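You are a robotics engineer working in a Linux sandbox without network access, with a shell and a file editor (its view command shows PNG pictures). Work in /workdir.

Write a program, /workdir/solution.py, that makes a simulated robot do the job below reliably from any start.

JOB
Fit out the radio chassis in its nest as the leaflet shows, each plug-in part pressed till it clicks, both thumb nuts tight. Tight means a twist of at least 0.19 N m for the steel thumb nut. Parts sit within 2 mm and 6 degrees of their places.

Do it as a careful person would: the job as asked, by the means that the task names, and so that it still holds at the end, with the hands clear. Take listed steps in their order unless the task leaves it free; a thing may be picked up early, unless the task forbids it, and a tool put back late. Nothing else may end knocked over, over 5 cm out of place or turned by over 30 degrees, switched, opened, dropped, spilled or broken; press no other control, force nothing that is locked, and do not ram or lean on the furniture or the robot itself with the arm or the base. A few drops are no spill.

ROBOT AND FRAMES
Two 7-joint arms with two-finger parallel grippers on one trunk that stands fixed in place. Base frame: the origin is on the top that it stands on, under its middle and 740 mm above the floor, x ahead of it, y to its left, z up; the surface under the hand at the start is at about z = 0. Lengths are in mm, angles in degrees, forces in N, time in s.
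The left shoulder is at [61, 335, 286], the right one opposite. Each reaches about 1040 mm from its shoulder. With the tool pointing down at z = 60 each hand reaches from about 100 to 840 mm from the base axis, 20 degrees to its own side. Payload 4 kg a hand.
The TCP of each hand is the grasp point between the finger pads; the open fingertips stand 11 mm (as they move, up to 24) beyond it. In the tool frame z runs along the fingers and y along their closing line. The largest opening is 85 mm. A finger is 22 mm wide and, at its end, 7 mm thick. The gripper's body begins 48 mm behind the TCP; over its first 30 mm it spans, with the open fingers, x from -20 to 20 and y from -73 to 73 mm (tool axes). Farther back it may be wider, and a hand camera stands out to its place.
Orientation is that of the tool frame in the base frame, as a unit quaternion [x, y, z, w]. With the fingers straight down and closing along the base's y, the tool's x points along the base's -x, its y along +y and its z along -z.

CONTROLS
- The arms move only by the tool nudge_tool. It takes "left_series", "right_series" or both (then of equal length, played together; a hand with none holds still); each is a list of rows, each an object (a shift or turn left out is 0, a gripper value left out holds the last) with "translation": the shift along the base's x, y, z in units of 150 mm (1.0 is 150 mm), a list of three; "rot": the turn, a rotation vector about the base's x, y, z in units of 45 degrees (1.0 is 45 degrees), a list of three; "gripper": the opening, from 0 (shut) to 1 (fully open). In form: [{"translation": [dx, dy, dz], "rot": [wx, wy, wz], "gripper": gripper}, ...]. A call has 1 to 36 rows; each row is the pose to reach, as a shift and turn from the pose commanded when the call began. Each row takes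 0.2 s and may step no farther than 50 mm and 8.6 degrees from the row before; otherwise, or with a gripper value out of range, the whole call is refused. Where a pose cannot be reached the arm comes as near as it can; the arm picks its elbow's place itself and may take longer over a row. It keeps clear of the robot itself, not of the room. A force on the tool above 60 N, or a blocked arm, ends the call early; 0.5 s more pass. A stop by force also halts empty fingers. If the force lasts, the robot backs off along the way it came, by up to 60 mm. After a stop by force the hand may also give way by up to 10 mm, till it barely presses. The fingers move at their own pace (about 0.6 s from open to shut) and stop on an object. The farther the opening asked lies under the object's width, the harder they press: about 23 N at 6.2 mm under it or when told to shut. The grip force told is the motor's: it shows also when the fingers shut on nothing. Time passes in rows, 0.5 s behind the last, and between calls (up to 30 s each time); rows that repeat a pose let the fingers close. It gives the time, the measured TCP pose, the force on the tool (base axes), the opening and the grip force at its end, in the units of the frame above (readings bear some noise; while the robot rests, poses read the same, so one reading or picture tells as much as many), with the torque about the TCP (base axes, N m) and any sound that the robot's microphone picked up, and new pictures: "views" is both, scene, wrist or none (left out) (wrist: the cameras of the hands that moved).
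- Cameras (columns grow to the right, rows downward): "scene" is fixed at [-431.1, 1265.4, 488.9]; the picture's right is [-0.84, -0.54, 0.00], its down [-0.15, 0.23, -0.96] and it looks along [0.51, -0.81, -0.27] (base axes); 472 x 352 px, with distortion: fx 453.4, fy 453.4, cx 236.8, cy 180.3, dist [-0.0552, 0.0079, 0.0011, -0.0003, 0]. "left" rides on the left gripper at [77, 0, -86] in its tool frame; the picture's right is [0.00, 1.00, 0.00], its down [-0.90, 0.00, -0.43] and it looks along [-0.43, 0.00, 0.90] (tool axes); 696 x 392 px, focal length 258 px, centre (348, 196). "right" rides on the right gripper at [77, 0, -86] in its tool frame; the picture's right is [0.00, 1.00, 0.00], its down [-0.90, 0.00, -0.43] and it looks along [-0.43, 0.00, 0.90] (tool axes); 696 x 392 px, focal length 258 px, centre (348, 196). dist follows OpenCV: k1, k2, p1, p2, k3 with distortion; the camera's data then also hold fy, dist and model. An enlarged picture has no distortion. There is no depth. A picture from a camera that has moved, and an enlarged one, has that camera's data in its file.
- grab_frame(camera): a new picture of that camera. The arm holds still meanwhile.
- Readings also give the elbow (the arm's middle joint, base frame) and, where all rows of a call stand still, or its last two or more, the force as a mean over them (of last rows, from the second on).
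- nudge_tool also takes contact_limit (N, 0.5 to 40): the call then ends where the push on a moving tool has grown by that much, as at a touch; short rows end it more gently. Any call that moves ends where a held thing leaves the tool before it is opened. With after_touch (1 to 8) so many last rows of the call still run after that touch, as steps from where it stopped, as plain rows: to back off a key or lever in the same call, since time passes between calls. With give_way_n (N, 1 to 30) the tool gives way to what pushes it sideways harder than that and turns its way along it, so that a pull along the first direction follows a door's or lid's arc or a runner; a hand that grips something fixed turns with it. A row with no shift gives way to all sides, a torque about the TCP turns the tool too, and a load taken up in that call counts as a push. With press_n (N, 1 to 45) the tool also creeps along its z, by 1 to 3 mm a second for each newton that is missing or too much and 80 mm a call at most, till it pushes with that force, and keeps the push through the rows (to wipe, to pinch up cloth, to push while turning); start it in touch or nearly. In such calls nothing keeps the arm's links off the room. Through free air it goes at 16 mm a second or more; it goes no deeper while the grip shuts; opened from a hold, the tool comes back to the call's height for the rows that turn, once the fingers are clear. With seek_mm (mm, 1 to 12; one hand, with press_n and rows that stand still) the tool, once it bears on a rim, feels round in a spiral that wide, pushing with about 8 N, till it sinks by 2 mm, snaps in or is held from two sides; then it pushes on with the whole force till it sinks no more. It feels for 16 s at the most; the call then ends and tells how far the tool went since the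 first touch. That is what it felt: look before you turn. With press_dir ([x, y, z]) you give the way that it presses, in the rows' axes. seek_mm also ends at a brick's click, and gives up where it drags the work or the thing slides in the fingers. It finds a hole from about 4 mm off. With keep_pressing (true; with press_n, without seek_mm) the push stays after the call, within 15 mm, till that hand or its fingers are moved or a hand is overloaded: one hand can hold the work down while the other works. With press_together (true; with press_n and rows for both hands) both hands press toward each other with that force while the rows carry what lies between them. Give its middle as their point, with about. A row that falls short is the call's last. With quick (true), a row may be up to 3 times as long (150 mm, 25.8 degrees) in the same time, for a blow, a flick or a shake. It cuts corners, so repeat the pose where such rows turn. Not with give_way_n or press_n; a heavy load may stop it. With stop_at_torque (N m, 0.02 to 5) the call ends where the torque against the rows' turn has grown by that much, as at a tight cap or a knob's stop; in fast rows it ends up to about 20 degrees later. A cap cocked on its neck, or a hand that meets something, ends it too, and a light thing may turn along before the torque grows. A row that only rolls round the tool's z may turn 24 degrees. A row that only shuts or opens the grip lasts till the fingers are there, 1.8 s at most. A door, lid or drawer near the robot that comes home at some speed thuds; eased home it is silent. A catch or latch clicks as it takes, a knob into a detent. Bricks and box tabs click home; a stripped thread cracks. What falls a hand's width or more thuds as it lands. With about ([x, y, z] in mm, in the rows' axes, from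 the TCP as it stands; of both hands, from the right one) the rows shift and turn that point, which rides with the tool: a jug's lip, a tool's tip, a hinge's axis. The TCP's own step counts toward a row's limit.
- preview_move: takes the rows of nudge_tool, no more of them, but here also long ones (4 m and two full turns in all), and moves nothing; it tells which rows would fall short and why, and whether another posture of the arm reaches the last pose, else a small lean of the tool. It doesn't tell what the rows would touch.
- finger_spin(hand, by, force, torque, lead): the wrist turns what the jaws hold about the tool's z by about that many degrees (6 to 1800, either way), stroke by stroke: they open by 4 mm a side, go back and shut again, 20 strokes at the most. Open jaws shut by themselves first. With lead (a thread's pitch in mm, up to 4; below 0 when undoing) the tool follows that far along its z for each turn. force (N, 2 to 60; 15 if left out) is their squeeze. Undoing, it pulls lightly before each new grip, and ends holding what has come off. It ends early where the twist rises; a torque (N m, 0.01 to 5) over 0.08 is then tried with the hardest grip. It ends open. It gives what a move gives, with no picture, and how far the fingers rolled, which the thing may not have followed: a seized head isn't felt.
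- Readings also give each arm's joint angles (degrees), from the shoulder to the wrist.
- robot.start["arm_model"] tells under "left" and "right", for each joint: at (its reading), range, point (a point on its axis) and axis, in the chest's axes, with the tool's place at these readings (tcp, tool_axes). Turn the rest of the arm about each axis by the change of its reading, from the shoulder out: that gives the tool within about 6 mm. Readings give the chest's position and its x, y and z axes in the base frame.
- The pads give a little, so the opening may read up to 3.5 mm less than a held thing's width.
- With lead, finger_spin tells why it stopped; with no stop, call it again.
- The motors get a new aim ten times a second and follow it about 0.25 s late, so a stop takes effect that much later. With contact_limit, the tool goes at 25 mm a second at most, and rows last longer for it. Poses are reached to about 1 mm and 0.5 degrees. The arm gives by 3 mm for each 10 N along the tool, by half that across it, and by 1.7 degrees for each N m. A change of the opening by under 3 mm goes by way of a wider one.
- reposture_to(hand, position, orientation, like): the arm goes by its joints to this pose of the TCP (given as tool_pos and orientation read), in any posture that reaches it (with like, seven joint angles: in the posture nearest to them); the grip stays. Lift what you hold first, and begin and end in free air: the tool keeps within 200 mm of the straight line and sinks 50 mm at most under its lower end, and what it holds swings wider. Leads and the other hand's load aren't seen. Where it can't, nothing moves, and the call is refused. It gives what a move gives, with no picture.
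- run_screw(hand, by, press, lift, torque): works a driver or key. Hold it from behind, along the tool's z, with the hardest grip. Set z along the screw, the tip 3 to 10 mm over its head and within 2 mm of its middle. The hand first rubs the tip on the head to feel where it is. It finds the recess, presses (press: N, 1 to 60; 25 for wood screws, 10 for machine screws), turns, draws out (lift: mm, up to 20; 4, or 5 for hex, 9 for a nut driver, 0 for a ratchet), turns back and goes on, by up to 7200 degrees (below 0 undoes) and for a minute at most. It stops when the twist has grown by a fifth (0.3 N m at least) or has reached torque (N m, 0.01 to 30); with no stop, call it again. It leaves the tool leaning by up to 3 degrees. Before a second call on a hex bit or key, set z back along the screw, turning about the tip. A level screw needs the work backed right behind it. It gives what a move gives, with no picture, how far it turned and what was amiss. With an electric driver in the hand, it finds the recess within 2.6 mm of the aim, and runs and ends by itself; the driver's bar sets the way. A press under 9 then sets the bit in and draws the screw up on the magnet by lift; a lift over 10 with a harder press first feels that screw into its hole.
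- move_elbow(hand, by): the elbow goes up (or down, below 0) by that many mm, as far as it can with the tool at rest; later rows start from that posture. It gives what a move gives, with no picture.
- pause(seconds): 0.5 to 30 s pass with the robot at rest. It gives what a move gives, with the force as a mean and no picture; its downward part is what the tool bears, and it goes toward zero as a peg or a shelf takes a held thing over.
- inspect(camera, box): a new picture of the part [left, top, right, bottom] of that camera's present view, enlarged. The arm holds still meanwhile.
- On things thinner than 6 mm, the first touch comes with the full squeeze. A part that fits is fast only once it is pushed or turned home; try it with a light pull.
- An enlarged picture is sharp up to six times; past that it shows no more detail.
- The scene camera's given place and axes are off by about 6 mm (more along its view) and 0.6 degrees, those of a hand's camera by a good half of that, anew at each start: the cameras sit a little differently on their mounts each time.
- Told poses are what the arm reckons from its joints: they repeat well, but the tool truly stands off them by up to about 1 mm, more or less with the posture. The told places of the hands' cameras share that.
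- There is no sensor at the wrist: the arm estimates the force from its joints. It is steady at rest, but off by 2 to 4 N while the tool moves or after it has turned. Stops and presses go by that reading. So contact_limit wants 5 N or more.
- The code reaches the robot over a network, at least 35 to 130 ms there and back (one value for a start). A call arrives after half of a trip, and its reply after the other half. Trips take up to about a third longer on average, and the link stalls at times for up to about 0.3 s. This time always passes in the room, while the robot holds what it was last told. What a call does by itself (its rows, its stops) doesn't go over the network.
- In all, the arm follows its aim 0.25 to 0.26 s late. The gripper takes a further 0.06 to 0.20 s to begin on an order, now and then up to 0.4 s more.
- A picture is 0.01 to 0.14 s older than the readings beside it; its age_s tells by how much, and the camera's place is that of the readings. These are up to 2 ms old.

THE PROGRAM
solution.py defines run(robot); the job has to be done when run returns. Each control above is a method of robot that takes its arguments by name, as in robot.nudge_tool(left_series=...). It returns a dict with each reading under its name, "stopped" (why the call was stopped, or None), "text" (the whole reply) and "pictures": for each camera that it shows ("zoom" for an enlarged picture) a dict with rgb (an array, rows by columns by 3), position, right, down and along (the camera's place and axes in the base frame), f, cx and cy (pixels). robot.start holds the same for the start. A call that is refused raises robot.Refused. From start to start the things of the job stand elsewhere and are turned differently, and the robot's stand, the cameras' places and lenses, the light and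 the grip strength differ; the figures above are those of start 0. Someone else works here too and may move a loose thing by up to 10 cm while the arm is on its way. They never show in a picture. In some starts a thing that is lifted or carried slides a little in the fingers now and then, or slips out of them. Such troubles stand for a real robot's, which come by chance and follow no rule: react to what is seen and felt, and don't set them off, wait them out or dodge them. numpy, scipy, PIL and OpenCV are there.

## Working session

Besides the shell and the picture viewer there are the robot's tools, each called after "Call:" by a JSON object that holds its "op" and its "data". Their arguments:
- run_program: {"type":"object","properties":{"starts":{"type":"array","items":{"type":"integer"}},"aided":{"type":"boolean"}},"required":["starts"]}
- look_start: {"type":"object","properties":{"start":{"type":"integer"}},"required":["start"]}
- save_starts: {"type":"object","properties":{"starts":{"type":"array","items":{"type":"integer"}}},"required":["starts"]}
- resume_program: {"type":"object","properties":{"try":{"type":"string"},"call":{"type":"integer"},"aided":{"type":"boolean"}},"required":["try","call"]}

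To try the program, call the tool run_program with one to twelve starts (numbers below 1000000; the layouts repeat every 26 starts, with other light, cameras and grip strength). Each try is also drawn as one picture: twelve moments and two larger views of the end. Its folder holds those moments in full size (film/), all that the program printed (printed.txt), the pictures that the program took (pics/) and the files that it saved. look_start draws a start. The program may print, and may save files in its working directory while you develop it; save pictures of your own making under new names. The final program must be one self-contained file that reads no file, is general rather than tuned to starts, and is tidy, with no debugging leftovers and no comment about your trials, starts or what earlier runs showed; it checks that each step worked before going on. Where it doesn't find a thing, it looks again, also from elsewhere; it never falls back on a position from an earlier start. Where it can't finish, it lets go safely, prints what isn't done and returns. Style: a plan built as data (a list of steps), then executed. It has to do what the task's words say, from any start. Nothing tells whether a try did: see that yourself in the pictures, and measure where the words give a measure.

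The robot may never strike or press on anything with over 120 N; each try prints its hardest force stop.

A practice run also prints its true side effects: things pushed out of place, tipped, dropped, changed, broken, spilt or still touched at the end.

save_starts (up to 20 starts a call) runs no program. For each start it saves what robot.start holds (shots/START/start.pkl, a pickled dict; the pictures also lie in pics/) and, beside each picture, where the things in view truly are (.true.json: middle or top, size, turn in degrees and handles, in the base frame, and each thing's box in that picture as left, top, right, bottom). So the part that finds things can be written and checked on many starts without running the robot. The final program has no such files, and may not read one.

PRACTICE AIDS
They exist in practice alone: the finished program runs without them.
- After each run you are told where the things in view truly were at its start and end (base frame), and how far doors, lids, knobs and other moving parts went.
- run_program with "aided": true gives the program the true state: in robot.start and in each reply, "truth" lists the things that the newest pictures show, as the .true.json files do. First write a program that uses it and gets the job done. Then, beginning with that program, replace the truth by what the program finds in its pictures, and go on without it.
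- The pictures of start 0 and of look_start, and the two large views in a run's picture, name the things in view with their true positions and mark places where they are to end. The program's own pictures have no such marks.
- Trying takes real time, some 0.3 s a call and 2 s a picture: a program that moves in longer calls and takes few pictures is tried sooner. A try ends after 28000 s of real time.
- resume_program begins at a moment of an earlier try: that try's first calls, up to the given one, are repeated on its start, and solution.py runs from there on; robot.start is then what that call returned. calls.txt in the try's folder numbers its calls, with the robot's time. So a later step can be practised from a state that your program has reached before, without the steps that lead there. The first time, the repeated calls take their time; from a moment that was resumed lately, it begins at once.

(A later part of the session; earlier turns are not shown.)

```bash
cd /workdir; cat src/f_ways.py src/h_arm.py
```

```text
# ---------------------------------------------------------------- postures and ways between them

CARRY_HEIGHT = 95.0     # a carried thing's foot stays this high, well over the studs
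LOOK_BACK = 75.0        # the tool stands this far back from a thing to look at it


@dataclass(eq=False)
class Station:
    """Tool poses that an arm takes in turn, the first reached by its joints, with one swing of the elbow."""
    side: str
    poses: list
    joints: np.ndarray
    hand: np.ndarray
    cost: float


def station_for(side, poses, hand, space):
    """The most comfortable station for these poses, or None."""
    best = None
    for swivel in (0, 20, -20, 40, -40, 60, -60):
        if best and best.cost <= 0.15 * abs(swivel):
            break
        joints = [joints_for(side, pose, swivel) for pose in poses]
        if any(row is None for row in joints):
            continue
        joints = np.array(joints)
        balls = body_balls(side, joints, hand)
        clear = space.clearance(balls).min(0)
        if clear[ARM_BALLS:].min() < 0:
            return None
        if clear.min() >= 0:
            crowded = np.maximum(0, 1 - clear / np.clip(balls[0, :, 3], 3, 25)) ** 2 * np.clip(balls[0, :, 3] / 2, 1, 10)
            strained = np.maximum(0, 1 - np.minimum(joints - JOINT_LOW, JOINT_HIGH - joints).min(0) / 15) ** 2
            cost = crowded.sum() + 8 * strained.sum() + 0.15 * abs(swivel)
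            if not best or cost < best.cost:
                best = Station(side, poses, joints, hand, cost)
    return best


def waypoints(side, rolls):
    """Postures over the bench, to pass through or to wait in."""
    places = (180, 230), (270, 140), (300, 210), (480, 140), (480, 210), (260, 400), (480, 400)
    found = []
    for azimuth, (reach, z) in itertools.product(range(-165, 166, 15), places):
        joints = joints_for(side, upright_tool(side, *apply(at(*SHOULDER[side][:2], z, azimuth), reach * X)))
        found += [np.r_[joints[:6], roll] for roll in rolls if joints is not None]
    return found


def sweep(start, end):
    """The joint angles along a move."""
    return np.linspace(start, end, 3 + int(np.abs(end - start)[:6].max() / 2.5 + abs(end[6] - start[6]) / 10))


def route(arm, goal, space, margin=15):
    """Postures that lead an arm to the goal by plain joint moves, all clear of the space and low with a load; or None."""
    side, start, hand = arm.side, arm.joints, arm.carrying()
    nodes = [start, goal] + waypoints(side, {start[6], goal[6], 0.0})
    for tool, up in itertools.product(links(side, [start, goal])[2], (60, 140, 260)):
        nodes += [joints for joints in [joints_for(side, shifted(tool, up * Z))] if joints is not None]
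    clear = space.clearance(body_balls(side, nodes, hand))
    needed = np.minimum(margin, clear[:2].min(0) - 3)
    lowest = min(links(side, [start, goal])[2][:, 2, 3].min(), CARRY_HEIGHT + 30) - 12

    def free(a, b):
        joints = sweep(a, b)
        track = links(side, joints)[2][:, :3, 3]
        return (np.linalg.norm(track - np.linspace(track[0], track[-1], len(track)), axis=1).max() < 170
                and track[:, 2].min() > max(track[[0, -1], 2].min() - 35, lowest)
                and not any(np.abs(move - [a, b]).max() < 20 for move in arm.refused)
                and all((space.clearance(body_balls(side, rows, hand)) >= needed).all() for rows in (joints[::-4], joints)))

    def way_through(postures):
        heights = links(side, postures)[2][:, 2, 3]
        return shortest_way(postures, free, np.abs(heights - 140) if arm.load else np.maximum(0, 200 - heights))

    nodes = np.array(nodes)[(clear >= needed).all(1)]
    way = way_through(nodes)
    if way is None and (found := explore(nodes, free)):
        way = way_through(np.vstack([nodes[:2], found]))
    return way


def shortest_way(nodes, free, tolls):
    """The way from the first of some postures to the second, through any of the others at a toll; or None."""
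    lengths = np.abs(nodes[:, None] - nodes[None])
    lengths = lengths.max(2) + 0.3 * lengths[..., :6].sum(2) + (30 + tolls) * (1 - np.eye(len(nodes)))
    queue, reached = [(0.0, 0.0, (0,))], set()
    for _ in range(4000):
        if not queue:
            break
        _, length, path = heapq.heappop(queue)
        if path[-1] in reached or len(path) > 1 and not free(*nodes[list(path[-2:])]):
            continue
        if path[-1] == 1:
            return nodes[list(path[1:])]
        reached.add(path[-1])
        for k in set(range(len(nodes))) - reached:
            heapq.heappush(queue, (length + lengths[path[-1], k] + lengths[k, 1], length + lengths[path[-1], k], path + (k,)))
    return None


def explore(nodes, free):
    """Grows random trees from the first two of some postures toward the others; gives a chain that joins them, or None."""
    chance, trees = np.random.default_rng(0), ([[nodes[0]]], [[nodes[1]]])

    def grow(tree, target):
        chain = tree[np.abs(np.array([chain[-1] for chain in tree]) - target).dot([1, 1, 1, 1, 0.5, 0.5, 0.2]).argmin()]
        for joints in np.linspace(chain[-1], target, 2 + int(np.abs(target - chain[-1]).max() / 15))[1:]:
            if not free(chain[-1], joints):
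                return None
            chain = chain + [joints]
            tree.append(chain)
        return chain

    for _ in range(1500):
        small, large = sorted(trees, key=len)
        middle = nodes[chance.integers(len(nodes))] if chance.random() < 0.5 else small[chance.integers(len(small))][-1]
        count = len(small)
        grow(small, np.clip(middle + chance.normal(0, 30, 7), JOINT_LOW + 3, JOINT_HIGH - 3))
        if len(small) > count and (chain := grow(large, small[-1][-1])):
            return chain + small[-1]
    return None


def travel_price(start, end):
    return 0.02 * np.abs(start - end).max()


# ---------------------------------------------------------------- grasps and transfers

@dataclass(eq=False)
class Grasp:
    """The tool's pose in a thing's frame, the thing's width between the fingers, and which way up it is put down."""
    pose: np.ndarray
    width: float
    up: np.ndarray
    price: float = 0.0
    play: float = 12.0      # by how much the fingers open wider than the thing


def grasp_from_above(kind, turn, pitch, lowest):
    """The grasp on an upright thing, turned about its axis and pitched about the fingers' closing line."""
    x, y, length, width, _, high = kind.blocks[-1]
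    width = length if turn % 180 else width
    tips = max(kind.tips, lowest + 1.5 + 11 * abs(np.sin(np.radians(pitch))))
    middle = (high - tips) / 2
    pose = at(x, y, tips + middle * np.cos(np.radians(pitch)), turn) @ DOWN @ pose_of(turn=pitch * Y)
    return Grasp(pose @ at(z=middle - fingertip(width)), width, Z, 0.2 * abs(pitch) + 0.005 * pitch ** 2)


def grasps_across(kind, closing, approach, ups):
    """Grasps along a direction in the thing, first those that get most hold while the fingertips clear the bench in two rests."""
    x, y, length, width, low, high = kind.blocks[-1]
    middle, across = np.array([x, y, (low + high) / 2]), np.cross(closing, approach)
    half = np.array([length, 3 if kind.round else width, high - low]) / 2
    face = np.array(list(itertools.product(*[[0] if closing[k] else np.linspace(-h, h, 21) for k, h in enumerate(half)])))
    tips = np.array([a * across + b * approach for a in np.arange(-14, 14.1) for b in np.arange(-14, 16.1, 0.5)])
    clear = np.all([(middle + tips + end * across) @ up >= (kind.hull @ up).min() + 1.3 for end in (11, -11) for up in ups], 0)
    beside, behind = (face @ across)[None] - (tips @ across)[:, None], (tips @ approach)[:, None] - (face @ approach)[None]
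    hold = clear * ((abs(beside) < 11) & (behind > 0) & (behind < 20)).mean(1) - 0.002 * np.linalg.norm(tips, axis=1)
    width, turned = 2 * half @ abs(closing), np.eye(4)
    turned[:3, :3] = np.stack([across, closing, approach], 1)
    for k in np.argsort(-hold, kind="stable"):
        yield Grasp(shifted(turned, middle + tips[k] - fingertip(width) * approach), width, ups[1], 1 / max(0.001, hold[k]))


def level_grasps(kind, up, pitches):
    """For each closing line and pitch, the grasps with which a thing can be put down with that direction up."""
    closings = [s * axis for axis in ((X,) if kind.round else (X, Y, Z)) for s in (1, -1) if axis @ up == 0]
    return [grasps_across(kind, closing, apply(pose_of(turn=pitch * closing), -up), (up, up)) for closing in closings for pitch in pitches]


def shifting_grasps(kind, up):
    """Grasps for putting a thing down elsewhere, the same way up."""
    pitches = (0, 10, -10, 20, -20, 30, -30, 40, -40, 50, -50)
    if up[2] == 1:
        turns = range(0, 360, 180 if kind.size[0] > 60 else min(90, kind.symmetry))
        return [grasp_from_above(kind, turn, pitch, kind.rim if kind.size[0] > 60 else 0.5) for pitch in pitches for turn in turns]
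    grasps = map(next, level_grasps(kind, up, pitches[:7]))
    return [replace(grasp, price=grasp.price + 0.3 * tilt_of(kind.resting(up) @ grasp.pose)) for grasp in grasps]


def righting_grasps(kind, up):
    """Grasps for turning a fallen thing upright, or from its head onto its side; the camera must stay off the bench."""
    after = Y if up[2] == -1 else Z
    axis, angle, grasps = unit(np.cross(up, after)), np.degrees(np.arccos(up @ after)), []
    for share, side in itertools.product((0.3, 0.4, 0.5, 0.6, 0.7), (1, -1)):
        grasp = next(grasps_across(kind, side * axis, apply(pose_of(turn=share * angle * axis), -up), (up, after)))
        camera_up = [grasp.pose[:3, 0] @ way for way in (up, after)]
        if min(camera_up) > -0.72:
            grasps.append(replace(grasp, price=grasp.price + 20 * abs(share - 0.55) + 12 * (camera_up[0] < 0)))
    return grasps


def rescuing_grasps(kind, pose, space):
    """Grasps for a thing that lies anyhow among others, with room for the fingers between them."""
    up, grasps = kind.up_at(pose), []
    for options in level_grasps(kind, up, (0, 15, -15, 30, -30, 45, -45)):
        firm = list(itertools.takewhile(lambda grasp: grasp.price < 12, options))[::5]
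        for spin, play in itertools.product(range(0, 180, 30) if kind.period(up) == 30 else [0], (12, 8, 5)):
            spun = (replace(grasp, pose=at(yaw=spin) @ grasp.pose, play=play) for grasp in firm)
            for grasp in spun:
                tool = pose @ grasp.pose
                if tilt_of(tool) > 50 or abs(tool[2, 1]) > 0.6:
                    break
                if space.distance(apply(tool, finger_points(grasp.width, grasp.width + play))).min() > 0.8:
                    tilts = tilt_of(tool) + tilt_of(kind.resting(up) @ grasp.pose)
                    grasps.append(replace(grasp, price=3 * grasp.price + 0.1 * (12 - play) ** 2 + 0.2 * tilts + 10 * abs(tool[2, 1])))
                    break
    return grasps


def way_in(tool):
    """The pose from which the open fingers go down on both sides of a thing."""
    return shifted(tool, 22 * unit(Z - tool[:3, 1] * tool[2, 1]))


@dataclass(eq=False)
class Transfer:
    """How one arm takes a thing and brings it to a goal: its place in the chassis if final, else one on the bench."""
    cost: float
    thing: Thing = None
    start: np.ndarray = None
    grasp: Grasp = None
    take: Station = None
    goal: np.ndarray = None
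    leave: Station = None
    final: bool = False


IMPOSSIBLE = Transfer(np.inf)


def cheapest(transfers):
    return min([IMPOSSIBLE, *transfers], key=lambda transfer: transfer.cost)


class Planner:
    """Chooses the arm, the grasp and the postures for moving one thing."""

    def __init__(self, room, thing, shunned, postures):
        self.thing, self.kind, self.shunned, self.postures = thing, thing.kind, shunned, postures
        self.space, self.sight = Space(room.solids(without=thing)), Space(room.uprights()[-2:])
        self.fittings = []

    def station(self, side, poses, opening):
        station = station_for(side, poses, hand_balls(opening), self.space)
        if station:
            station.cost += sum(25 * np.exp(-(np.abs(other.joints[0] - station.joints[0]).max() / 20) ** 2)
                                for other in self.shunned if other.side == side)
        return station

    def taking(self, side, pose, grasp):
        """The station for a take: the poses to look from, to pause in, to grip in and to lift to."""
        tool = pose @ grasp.pose
        look = tool @ at(z=-LOOK_BACK)
        if self.sight.in_sight((look @ CAMERA)[:3, 3], apply(pose, self.kind.outer()[1::2] * [0.5, 0.5, 1])).all():
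            lifted = shifted(look, (CARRY_HEIGHT + tool[2, 3] - look[2, 3]) * Z)
            station = self.station(side, [look, way_in(tool), tool, lifted], grasp.width + grasp.play)
            if station:
                station.cost += travel_price(self.postures[side], station.joints[0])
            return station

    def leaving(self, side, goal, grasp, spinning=False):
        """The station for putting down: the pose over the goal and the one at it."""
        tool = goal @ grasp.pose
        station = self.station(side, [shifted(tool, max(35, CARRY_HEIGHT - goal[2, 3]) * Z), tool], grasp.width + 6)
        if station and spinning:
            joints = [np.r_[station.joints[1, :6], roll] for roll in range(-180, 180, 15)]
            station.cost += 3 * max(0, 10 - self.space.clearance(body_balls(side, joints, station.hand[:5]))[:, ARM_BALLS:].min())
        return station

    def plan(self, goal, spinning, spots):
        """The best next transfer toward the goal, if need be by way of one of some free spots on the bench."""
        kind, pose = self.kind, self.thing.pose
        for pitch, side in itertools.product((0,) if spinning else (0, 8, -8, 16, -16, 24, -24), SHOULDER):
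            grasps = {turn: grasp_from_above(kind, turn, pitch, kind.rim) for turn in range(0, 360, min(180, kind.symmetry))}
            leaves = {turn: self.leaving(side, goal, grasp, spinning) for turn, grasp in grasps.items()}
            if any(leaves.values()):
                self.fittings.append((0.4 * abs(pitch) + 0.04 * pitch ** 2, side, goal, grasps, leaves))
        if not self.fittings:
            return IMPOSSIBLE
        up, best = kind.up_at(pose), IMPOSSIBLE
        if not self.thing.astray or len(kind.ups) == 1:
            best = self.next_lift(pose) if up[2] == 1 else self.way_round(righting_grasps(kind, up), spots, np.inf)
            if best.cost > (30 if best.final else 90):
                shifts = [replace(grasp, price=grasp.price + 20) for grasp in shifting_grasps(kind, up)]
                best = cheapest([best, self.way_round(shifts, spots, best.cost - 5)])
        if best is IMPOSSIBLE and len(kind.ups) > 1:
            best = self.way_round(rescuing_grasps(kind, pose, self.space), spots, np.inf)
        return best

    def way_round(self, grasps, spots, worth):
        """A transfer to the bench that begins with either arm's easiest lift, if that costs less than it is worth."""
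        lifts = sorted((self.easiest_lift(self.thing.pose, grasps, [side]) for side in SHOULDER), key=lambda lift: lift.cost)
        transfers = (self.via_bench(lift, spots) for lift in lifts if lift.cost < worth)
        return next((transfer for transfer in transfers if transfer.take), IMPOSSIBLE)

    def next_lift(self, pose):
        """The lift that rights the thing at that pose, or the transfer that fits it if it is upright."""
        if (up := self.kind.up_at(pose))[2] < 1:
            return self.easiest_lift(pose, righting_grasps(self.kind, up), SHOULDER)
        best = IMPOSSIBLE
        for price, side, goal, grasps, leaves in self.fittings:
            takes = {turn: self.taking(side, pose, grasp) for turn, grasp in grasps.items() if price < best.cost}
            for a, b in itertools.product(takes, leaves):
                if takes[a] and leaves[b] and (b - a) % self.kind.symmetry == 0:
                    cost = price + takes[a].cost + leaves[b].cost + travel_price(takes[a].joints[-1], leaves[b].joints[0])
                    best = cheapest([best, Transfer(cost, self.thing, pose, grasps[a], takes[a], goal @ at(yaw=b - a), leaves[b], True)])
        return best

    def easiest_lift(self, pose, grasps, sides):
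        best = IMPOSSIBLE
        likes = [pose @ at(yaw=turn) for turn in range(0, 360, self.kind.symmetry)] if pose[2, 2] < -0.9 and not self.thing.astray else [pose]
        for grasp, side, like in itertools.product(sorted(grasps, key=lambda grasp: grasp.price), sides, likes):
            take = grasp.price < best.cost and self.taking(side, like, grasp)
            if take:
                best = cheapest([best, Transfer(grasp.price + take.cost, self.thing, like, grasp, take)])
        return best

    def via_bench(self, lift, spots):
        """Ends a lift at the spot and turn from which the thing is easiest to take on."""
        best = IMPOSSIBLE
        for spot, yaw in itertools.product(spots, range(0, 360, 45)):
            rest = at(*spot[:2], 0, yaw) @ self.kind.resting(lift.grasp.up)
            leave = lift.cost < best.cost - 15 and self.leaving(lift.take.side, rest, lift.grasp)
            if leave and lift.cost + leave.cost < best.cost - 15:
                cost = lift.cost + leave.cost + travel_price(lift.take.joints[-1], leave.joints[0]) + self.next_lift(rest).cost
                best = cheapest([best, replace(lift, cost=cost, goal=rest, leave=leave)])
        return best


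# ---------------------------------------------------------------- one arm

class Arm:
    """An arm with its gripper and camera. Its poses are given as its camera sees the room."""

    def __init__(self, robot, side):
        self.robot, self.side = robot, side
        self.mount = np.eye(4)      # how the camera sits off its told place
        self.offsets = []           # the tool's place by the camera's data less its reading
        self.bench = None           # the bench's tint in this camera
        self.chassis = None         # where this arm finds the chassis
        self.sounds = []
        self.refused = []           # the last moves by the joints that the robot would not make
        self.short = False          # whether the last shift went beyond the arm's reach
        self.load = None            # the thing in the fingers,
        self.held = None            # its pose in the tool frame,
        self.least_opening = 0.0    # and the opening under which it is gone
        self.read(robot.start)
        self.aim = self.reading

    def read(self, reply):
        self.reading = pose_of(reply[f"{self.side}_tool_pos"])
        self.reading[:3, :3] = Rotation.from_quat(reply[f"{self.side}_orientation"]).as_matrix()
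        self.joints = np.array(reply[f"{self.side}_joint angles"], float)
        self.opening = reply[f"{self.side}_grip_width"]
        self.stopped = reply["stopped"]
        self.sounds += re.findall(r"snap|click|pop|thud", " ".join(re.findall(r"heard:.*", reply["text"])))

    def call(self, control, **arguments):
        try:
            reply = getattr(self.robot, control)(**arguments)
        except self.robot.Refused as refusal:
            raise Blocked(f"the robot refused a move: {refusal}") from None
        self.read(reply)
        return reply

    @property
    def bias(self):
        return np.mean(self.offsets[-6:], 0) if self.offsets else np.zeros(3)

    @property
    def pose(self):
        return shifted(self.reading, self.bias)

    @property
    def commanded(self):
        return shifted(self.aim, self.bias)

    @property
    def dropped(self):
        return self.load is not None and self.opening < self.least_opening

    @property
    def clicked(self):
        """Whether a part has been heard to latch, and not to come loose since."""
        return [sound for sound in self.sounds if sound != "thud"][-1:] in (["snap"], ["click"])

    def arrived(self, goal, aimed):
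        """Whether the tool has come to its goal, at which the robot may still be aimed; raises if the load is gone."""
        def near():
            distance, angle = gap(self.reading, goal)
            return distance < 2.5 and angle < 2.5

        stopped = self.stopped
        if "left the tool" in (stopped or "") or not stopped and not near():
            self.rest()
        self.aim, self.stopped = goal if not stopped and (aimed or near()) else self.reading, stopped
        if self.dropped:
            raise Trouble(f"the {self.load.kind.name} slipped out of the fingers")
        return not stopped and near()

    def swing(self, pose, joints):
        """Goes to a pose by the joints."""
        goal = shifted(pose, -self.bias)
        try:
            self.call("reposture_to", hand=self.side, position=goal[:3, 3].tolist(),
                      orientation=Rotation.from_matrix(goal[:3, :3]).as_quat().tolist(), like=joints.tolist())
        except Blocked:
            self.refused = self.refused[-7:] + [np.array([self.joints, joints])]
            raise
        if not self.arrived(goal, False) and (self.stopped or not self.shift(pose, 25)):
            raise Blocked(f"the arm did not reach its posture: {self.stopped}")

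    def shift(self, pose, step, opening=None, **limits):
        """Goes straight to a pose, in rows of that length; tells whether it got there."""
        goal = shifted(pose, -self.bias)
        way, turn = goal[:3, 3] - self.aim[:3, 3], turn_of(goal @ inverse(self.aim))
        count = int(np.clip(np.ceil(max(np.linalg.norm(way) / step, np.linalg.norm(turn) / 6)), 1, 35))
        rows = [{"translation": (way * share / 150).tolist(), "rot": (turn * share / 45).tolist()}
                for share in [*np.arange(1, count + 1) / count, 1]]
        if opening is not None:
            rows[0]["gripper"] = opening / 85
        reply = self.call("nudge_tool", **{f"{self.side}_series": rows}, **limits)
        self.short = "out of reach" in reply["text"]
        return self.arrived(goal, not self.short)

    def move(self, pose, step=25.0):
        if not self.shift(pose, step) and (self.stopped or not self.shift(pose, step)):
            raise Blocked(f"the hand did not reach its place: {self.stopped}")

    def rise(self, height):
        """Goes straight up by that much, or as far as it can."""
        pose = shifted(self.commanded, height * Z)
        if not self.shift(pose, 25):
            self.shift(pose, 25)

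    def push(self, pose, force, step):
        """Goes straight down to a pose till it meets that force; tells whether it met anything."""
        if self.shift(pose, step, contact_limit=force):
            return False
        if self.stopped:
            self.aim = shifted(pose, [-self.bias[0], -self.bias[1], self.reading[2, 3] - pose[2, 3]])
        elif self.short:
            raise Blocked("the hand cannot go down far enough")
        return True

    def feel(self, pose, force, step):
        """Like push, but a stop counts only when it comes twice at one height."""
        height = np.inf
        while self.push(pose, force, step):
            if self.reading[2, 3] > height - 0.8:
                return True
            height = self.reading[2, 3]
        return False

    def grip(self, opening):
        self.call("nudge_tool", **{f"{self.side}_series": [{"gripper": opening / 85}] * 3})

    def rest(self):
        self.call("pause", seconds=0.5)

    def picture(self, points=None):
        """A view from the camera, enlarged to some points if they are given, with the fingers marked."""
        if points is None:
            picture = self.robot.grab_frame(camera=self.side)["pictures"][self.side]
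        else:
            local = apply(inverse(self.pose @ CAMERA @ self.mount), points)
            pixels = (PICTURE / 2 + FOCAL_LENGTH * local[:, :2] / np.maximum(local[:, 2:], 10)).clip(0, PICTURE)
            box = np.r_[np.minimum(pixels.min(0), PICTURE - 16), np.maximum(pixels.max(0), pixels.min(0) + 16).clip(0, PICTURE)]
            picture = self.robot.inspect(camera=self.side, box=box.tolist())["pictures"]["zoom"]
        view = View(picture, self.mount)
        self.offsets.append((view.told @ inverse(CAMERA))[:3, 3] - self.reading[:3, 3])
        self.hide_fingers(view)
        return view

    def hide_fingers(self, view):
        tool, tip, half = view.told @ inverse(CAMERA), fingertip(self.opening), self.opening / 2
        for s in (1, -1):
            view.hide(apply(tool, corners((-11.5, s * (half + 0.5), tip - 40), (11.5, s * (half + 9), tip))), 0.5)
            view.hide(apply(tool, corners((-20, s * (half - 3), tip - 75), (20, s * (half + 32), tip - 38))), 1)
            view.hide(apply(tool, corners((-20, 0, -90), (20, s * (half + 25), -46))), 1)

    def balls(self):
        return body_balls(self.side, self.joints, hand_balls(self.opening))[0]

    def carrying(self):
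        """The hand with its load, as balls in the tool frame."""
        hand = hand_balls(self.opening)
        if not self.load:
            return hand
        length, width, _ = self.load.kind.size
        foot = [(x, y, 4) for x in np.linspace(-length / 2, length / 2, 2 + length // 20)
                for y in np.linspace(-width / 2, width / 2, 2 + width // 20)]
        return np.vstack([hand, np.c_[apply(self.held, foot), np.full(len(foot), 4)]])
```

```bash
cd /workdir; cat src/g_sight.py
```

```text
# ---------------------------------------------------------------- finding things in pictures

def bench_tint(view):
    """The commonest warm colour on the surface in front of the robot."""
    places = view.on_plane(view.pixels()[::3, ::3], 0)
    tints = tint_of(view.soft[::3, ::3])[(abs(places[..., 0] - 280) < 280) & (abs(places[..., 1]) < 620)]
    tints = tints[(tints[:, 2] > 4.2) & (abs(tints[:, 1] + 0.33) < 0.23) & (abs(tints[:, 0] - 0.11) < 0.19)]
    if not len(tints):
        raise Trouble("the bench is not in view")
    groups = [np.linalg.norm(tints[:, :2] - tint[:2], axis=1) < 0.045 for tint in tints[::1 + len(tints) // 200]]
    return np.median(tints[max(groups, key=np.sum)], 0)


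def bench_evidence(view, points):
    """1 where a point shows as bare bench, -1 where it shows as something else, 0 where it does not show."""
    pixels = view.project(points)
    return np.where(view.shows(pixels) & ((points - view.eye) @ view.pose[:3, 2] > 50), view.read(view.bare, pixels) * 2 - 1, 0)


def find_bench(views):
    """The bench's pose: the rectangle of its size that holds the most of its colour."""
    line = np.arange(-1100, 1101, 10.0)
    grid = np.stack(np.meshgrid(line + 250, line, [0.0], indexing="ij"), -1)[:, :, 0]
    evidence = np.array([bench_evidence(view, grid) for view in views])
    bare = cv2.morphologyEx((evidence.max(0) > 0).astype(np.uint8), cv2.MORPH_OPEN, np.ones((3, 3)))
    worth = np.where(bare, 1, -0.5 * evidence.any(0)).astype(np.float32)
    found = []
    for yaw in np.arange(-80, 80.1, 0.5):
        turned = cv2.warpAffine(worth, cv2.getRotationMatrix2D((110, 110), -yaw, 1), worth.shape)
        sums = cv2.boxFilter(turned, -1, (BENCH_SIZE[::-1] // 10 + 1).astype(int), normalize=False, borderType=cv2.BORDER_CONSTANT)
        found.append((sums.max(), yaw, *line[list(np.unravel_index(sums.argmax(), sums.shape))]))
    _, yaw, x, y = max(found)
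    return at(250, 0, 0, yaw) @ at(x, y)


def on_bench(bench, points, inset=0.0):
    return (np.abs(apply(inverse(bench), points)[..., :2]) < BENCH_SIZE / 2 - inset).all(-1)


def leaflet_shape():
    shape, face = Shape(8.0), unit((0, -264, 135))
    for a, b in zip(LEAFLET_SHEET, np.roll(LEAFLET_SHEET, 1, 0)):
        shape.line(a, b, face, unit((a + b) / 2 - LEAFLET_SHEET.mean(0)), -1)
    return shape


LEAFLET, BENCH = leaflet_shape(), Shape(16.0).rect(0, 0, *BENCH_SIZE, 0, 1)


def find_leaflet(views, bench):
    """The leaflet's pose: where a sheet that faces the robot has bare bench just outside its edges alone."""
    edge, out = LEAFLET.rows[::2, :3], LEAFLET.rows[::2, 9:12]
    rings = np.stack([np.maximum(edge + 12 * out, [-999, -999, 0]) - 6 * Y, edge - 8 * out, edge - 30 * out])
    guesses = [bench @ at(*guess) for guess in itertools.product(range(180, 321, 8), range(-300, 301, 10), [0], range(-108, -71, 3))]
    batches = (np.array([apply(guess, rings) for guess in batch]) for batch in np.array_split(guesses, 40))
    scores = [sum((bench_evidence(view, points) > 0).sum(2) @ [1, -1, -1] for view in views) for points in batches]
    return guesses[np.concatenate(scores).argmax()]


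def true_up(silhouettes, shape, pose):
    """The pose of the bench or the leaflet, fitted to the borders of the bare bench."""
    return refine(silhouettes, shape, pose, (10, 10, 0.01, 0.01, 0.01, 2), (24, 16, 10, 6))[0]


WHITE = (-0.07, 0.18)


def resemblance(tints, kind):
    """How like a kind's colour each tint is, from 0 to 1; glare weakens a colour but keeps its hue."""
    red, blue = np.subtract(kind.tint[:2], WHITE)
    strength = np.hypot(red, blue)
    axes = at(yaw=np.degrees(np.arctan2(blue, red)))[:3, :3] / [0.085 + 0.28 * strength, 0.075 + 0.08 * strength, 0.42]
    return np.exp(-0.5 * (((tints - np.float32(kind.tint)) @ np.float32(axes)) ** 2).sum(-1))


def top_points(kind, pose):
    """Points spread over the upper face of a thing."""
    x, y, length, width, low, high = max(kind.blocks, key=lambda block: block[2] * block[3])
    half = np.array([length, width, high - low]) / 2
    up = np.abs(pose[2, :3]).argmax()
    lines = [np.linspace(-0.7, 0.7, 9) * half[k] if k != up else [np.sign(pose[2, k]) * half[k]] for k in range(3)]
    return apply(pose @ at(x, y, (low + high) / 2), list(itertools.product(*lines)))


def filled(view, kind, pose):
    """The share of a thing's top that shows in its colour; 0 if too little of it shows."""
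    pixels = view.project(top_points(kind, pose))
    pixels = pixels[view.shows(pixels)]
    return ((resemblance(view.read(view.tints, pixels), kind) > 0.1) & ~view.read(view.bare, pixels)).mean() if len(pixels) > 40 else 0.0


def apartness(view, kind, pose):
    """From 0 to 1, how bare a narrow ring round a thing is; more of its own colour there counts most against it."""
    points = apply(pose, kind.hull)
    ring = (view.cover(points, 5) > view.cover(points, 2)) & (view.hidden == 0)
    if not ring.any():
        return 0.0
    odd = ~view.bare[ring]
    return (1 - 0.6 * odd.mean()) * (1 - (odd & (resemblance(view.tints[ring], kind) > 0.3)).mean()) ** 3


def shown(view, kind, pose):
    return view.shows(view.outline(kind.shape_at(pose), pose)[1]).mean()


def settle(views, kind, pose, reach):
    """The exact pose of a thing that rests near a guess, and how well its edges fit there."""
    reaches = [r for r in (8, 5, 3, 2, 1.4, 1, 0.6, 0.4) if 0.8 / views[0].scale(pose[:3, 3]) <= r <= reach] or [reach]
    if kind is BOARD:
        return refine(views, kind.shape, pose, (5, 5, 6, 4, 4, 3), reaches)

    def place(x, _=None):
        return shifted(swung(pose, kind.middle(pose), x[2]), (x[0], x[1], 0))

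    slack = (4, 4, 0.01 if kind.round and tilt_of(pose) < 10 else min(8, 400 / kind.size[0]))
    x, quality = fit(views, kind.shape_at(pose), place, slack, reaches)
    return place(x), quality


def judge(view, kind, guess, reach):
    """The (score, pose) for a thing near a guess: by its edges, its colour, and how well it shows."""
    pose, quality = settle([view], kind, guess, reach)
    apart = 1.0 if kind is CHASSIS else apartness(view, kind, pose)
    return quality * np.sqrt(filled(view, kind, pose)) * min(1, shown(view, kind, pose) / 0.9) ** 2 * apart, pose


def could_be(view, kind, pixels):
    """Those of a patch's pixels that have a kind's colour, if the patch may well hold such a thing; or None."""
    length, width, height = kind.size
    alike = pixels[resemblance(view.read(view.tints, pixels), kind) > 0.15]
    area = view.scale(view.on_plane(pixels.mean(0), 0)) ** -2
    fits = len(alike) * area > 0.1 * length * width and len(pixels) * area < 12 * (length + height) * (width + height)
    return alike.tolist() if fits else None


def recognise(view, kind, blob, up=Z):
    """The best (score, pose) for a thing with that direction up within a patch, given as a layer of the picture."""
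    pixels = np.argwhere(blob & ~view.bare & (view.hidden == 0))[:, ::-1]
    alike = len(pixels) and could_be(view, kind, pixels)
    if not alike:
        return 0.0, None
    rest = kind.resting(up)
    *sides, height = np.ptp(apply(rest, kind.hull), axis=0)
    places = view.on_plane(alike[::3], 0.8 * height)
    middle = np.median(places, 0)
    step = np.clip(max(sides) / 40, 1.5, 4)
    radius = np.clip(np.percentile(np.linalg.norm(places - middle, axis=1), 95) - max(sides) / 4, 7 * step, 12 * step)
    yaws = [0] if kind.period(up) == 30 else np.arange(0, kind.period(up), min(10, np.degrees(2.5 * step / max(sides))))
    guesses = [at(*middle[:2], 6 if kind is BOARD else 0, yaw) @ rest for yaw in yaws]
    return best_of(judge(view, kind, guess, 2 * step) for guess in search([view], kind.shape_at(rest), guesses, radius, step)[:4])


def best_of(results):
    return max(results, key=lambda result: result[0])


def find_again(view, kind, pose):
    """The (score, pose) for a thing that should be at about that pose; of its like turns, the nearest."""
    up = kind.up_at(pose)
    results = []
    for reach in (2, 5):
        near, quality = settle([view], kind, pose, reach)
        results += [judge(view, kind, pose, reach), (0.7 * quality ** 2 * shown(view, kind, near), near)]
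    score, found = recognise(view, kind, view.cover(apply(pose, kind.hull), 12) > 0, up)
    score, found = best_of(results + [(score - 0.08, found)])
    if kind.period(up) == 30:
        return score, shifted(pose, (found - pose)[:3, 3])
    likes = [swung(found, kind.middle(found), turn) for turn in range(0, 360, kind.period(up))]
    return score, min(likes, key=lambda like: gap(like, pose)[1])


def markedness(views, kind, pose):
    """How much more a box's faces depart from their own colour where its marks should be than elsewhere."""
    half, marked, plain = np.array(kind.size) / 2, [], []
    for view, axis, side in itertools.product(views, range(3), (1, -1)):
        lines = [np.arange(1.6 - h, h - 1.5, 0.6) if k != axis else [side * h] for k, h in enumerate(half)]
        points = np.array(list(itertools.product(*lines))) + half * Z
        pixels = view.project(apply(pose, points))
        if side * pose[:3, axis] @ unit(view.eye - apply(pose, points.mean(0))) > 0.2 and view.shows(pixels).all():
            tints = view.read(view.tints, pixels)
            departure = np.linalg.norm(tints - np.median(tints, 0), axis=1)
            inside = Space([block_solid(np.eye(4), *mark) for mark in kind.marks]).distance(points) < 0
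            marked += list(departure[inside])
            plain += list(departure[~inside])
    return np.mean(marked) - np.mean(plain) if marked else None


def study(views, kind, near, ups):
    """The (quality, pose) for a thing near a point that views from several sides agree on."""
    region = near + corners(-np.ones(3), np.ones(3)) * (max(kind.size) / 2 + 4)
    found = [recognise(view, kind, view.cover(region, 0) > 0, up) for view in views for up in ups]
    fits = [settle(views, kind, pose, 3)[::-1] for score, pose in found if score > 0.15]
    quality, pose = best_of(fits + [(0.0, None)])
    if pose is None or len(ups) == 1 or not kind.marks:
        return quality, pose
    frame = at(*kind.middle(pose)[:2], 0, yaw_of(pose @ inverse(kind.resting(kind.up_at(pose)))))
    likes = [settle(views, kind, frame @ at(yaw=turn) @ kind.resting(up), 2)[::-1]
             for up in ups for turn in range(0, kind.symmetry if abs(up[2]) else 360, 90)]
    likes = [like for like in likes if like[0] > quality - 0.15]
    note("likes", [(kind.up_at(p), round(q, 2), markedness(views, kind, p)) for q, p in likes])  # dev

    def credit(like):
        marks = markedness(views, kind, like[1])
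        return 0.5 * like[0] + 0.02 * is_upright(like[1]) + (0.04 if marks is None else marks)

    return max(likes, key=credit)


def novelty(view, earlier):
    """Where a view shows a colour that the nearest of some earlier views did not have about that place."""
    if not earlier:
        return True
    before = min(earlier, key=lambda other: np.linalg.norm(other.eye - view.eye))
    pixels = before.project(view.on_plane(view.pixels(), BOARD_LEVEL))
    low, high = (before.read(spread(before.tints, np.ones((5, 5))), pixels) for spread in (cv2.erode, cv2.dilate))
    return ~before.shows(pixels) | (np.maximum(low - view.tints, view.tints - high) > [0.06, 0.06, 0.12]).any(-1)


def stray_places(views, earlier, kind, middle, space):
    """Points in the free room round a place at which all views show a kind's colour anew, the likeliest first."""
    line = np.arange(-150, 151, 3.0)
    grid = np.stack(np.meshgrid(middle[0] + line, middle[1] + line, np.arange(1.5, 86, 3.0), indexing="ij"), -1)
    signs = []
    for view in views:
        pixels, alike = view.project(grid), np.minimum(1, 3 * resemblance(view.tints, kind)) * (~view.bare & novelty(view, earlier))
        signs.append(np.where(view.shows(pixels), view.read(alike, pixels), 0.5))
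    agreed = np.mean(signs, 0) ** 3 * (np.max(signs, 0) > 0.5)
    for layer, points in zip(agreed, grid):
        layer[layer > 0.05] *= space.distance(points[layer > 0.05]) > 1.5
    density = gaussian_filter(agreed * (agreed > 0.05), np.median(kind.size) / 9, mode="constant")
    peaks = (density == maximum_filter(density, (5, 5, 60))) & (density > 0.02)
    return grid[peaks][np.argsort(-density[peaks])]


def judge_astray(views, kind, guess, reach, space):
    """The (score, pose) for a thing that lies anyhow near a guess: by its edges, its colour and the room that is free for it."""
    def place(x, _=None):
        return guess @ at(z=kind.size[2] / 2) @ pose_of(x[:3], x[3:]) @ at(z=-kind.size[2] / 2)

    reaches = [r for r in (12, 8, 5, 3, 3, 2, 2, 1.4, 1, 0.6) if r <= reach]
    x, quality = fit(views, kind.fallen_shape or kind.shape, place, (5, 5, 5, 13, 13, 0.01 if kind.round else 13), reaches)
    pose = place(x)
    if kind.round:
        pose = pose @ at(yaw=np.degrees(np.arctan2(pose[2, 1], pose[2, 0])) - 90)
    body = block_solid(pose, *max(kind.blocks, key=lambda block: block[2] * block[3]))
    inner = apply(body.pose, np.array(list(itertools.product((-0.66, -0.22, 0.22, 0.66), repeat=3))) * body.half)
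    pixels = [view.project(inner) for view in views]
    tints = np.vstack([view.read(view.tints, spots[view.shows(spots)]) for view, spots in zip(views, pixels)])
    alike = (resemblance(tints, kind) > 0.1).sum() / max(20, len(tints))
    return quality * np.sqrt(alike) * (space.distance(inner) > -1).mean() ** 2, pose


def study_astray(views, kind, near, space):
    """The best (score, pose) for a thing that lies anyhow at about a point, by views from several sides."""
    size = max(kind.size)
    step, tick = max(2, size / 22), min(22, 2000 / size)
    leans = [pose_of(turn=k * tick * at(yaw=yaw)[:3, 0]) for k in range(int(40 / tick) + 1)
             for yaw in np.linspace(0, 360, max(1, 6 * k), endpoint=False)]
    turns = [lean @ at(yaw=yaw) @ kind.resting(up) for up in kind.ups if up[2] > -1 or kind.fallen_shape for lean in leans
             for yaw in ([0] if kind.period(up) == 30 else np.arange(0, kind.period(up), min(15, tick)))]
    guesses = [shifted(turn, near - kind.middle(turn)) for turn in turns]
    guesses = search(views, kind.fallen_shape or kind.shape, guesses, 4 * step, step, np.arange(-4, 3.1) * 2 * step)
    return best_of(judge_astray(views, kind, guess, 2.1 * step, space) for guess in guesses[:16])


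def bench_layer(view, bench):
    """The part of the picture that lies within the bench's edges."""
    bare = view.bare & (view.hidden == 0) & on_bench(bench, view.on_plane(view.pixels(), 0), -10)
    bare = cv2.morphologyEx(bare.astype(np.uint8), cv2.MORPH_OPEN, np.ones((5, 5)))
    layer = np.zeros_like(bare)
    if bare.any():
        cv2.fillConvexPoly(layer, cv2.convexHull(cv2.findNonZero(bare)), 1)
    return cv2.erode(layer, np.ones((5, 5))) > 0


def blobs(view, within):
    """Layers for the patches that are not bare bench, the largest first."""
    odd = cv2.morphologyEx((within & ~view.bare & (view.hidden == 0)).astype(np.uint8), cv2.MORPH_OPEN, np.ones((2, 2)))
    count, labels, stats, middles = cv2.connectedComponentsWithStats(cv2.morphologyEx(odd, cv2.MORPH_CLOSE, np.ones((3, 3))))
    areas = {k: stats[k, cv2.CC_STAT_AREA] / view.scale(view.on_plane(middles[k], 10)) ** 2 for k in range(1, count)}
    return [labels == k for k in sorted(areas, key=areas.get, reverse=True) if areas[k] > 60]


def steep(eye, points, angle=42):
    """Whether points are seen from no farther off the vertical than that."""
    return np.linalg.norm((points - eye)[..., :2], axis=-1) < eye[2] * np.tan(np.radians(angle))


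def redness(views, point):
    """How red the pictures are round a point."""
    spots = point + np.array(list(itertools.product((-1.5, 0, 1.5), repeat=3)))
    return sum(view.read(view.tints, view.project(spots))[:, 0].max() for view in views if view.shows(view.project(point)))
```

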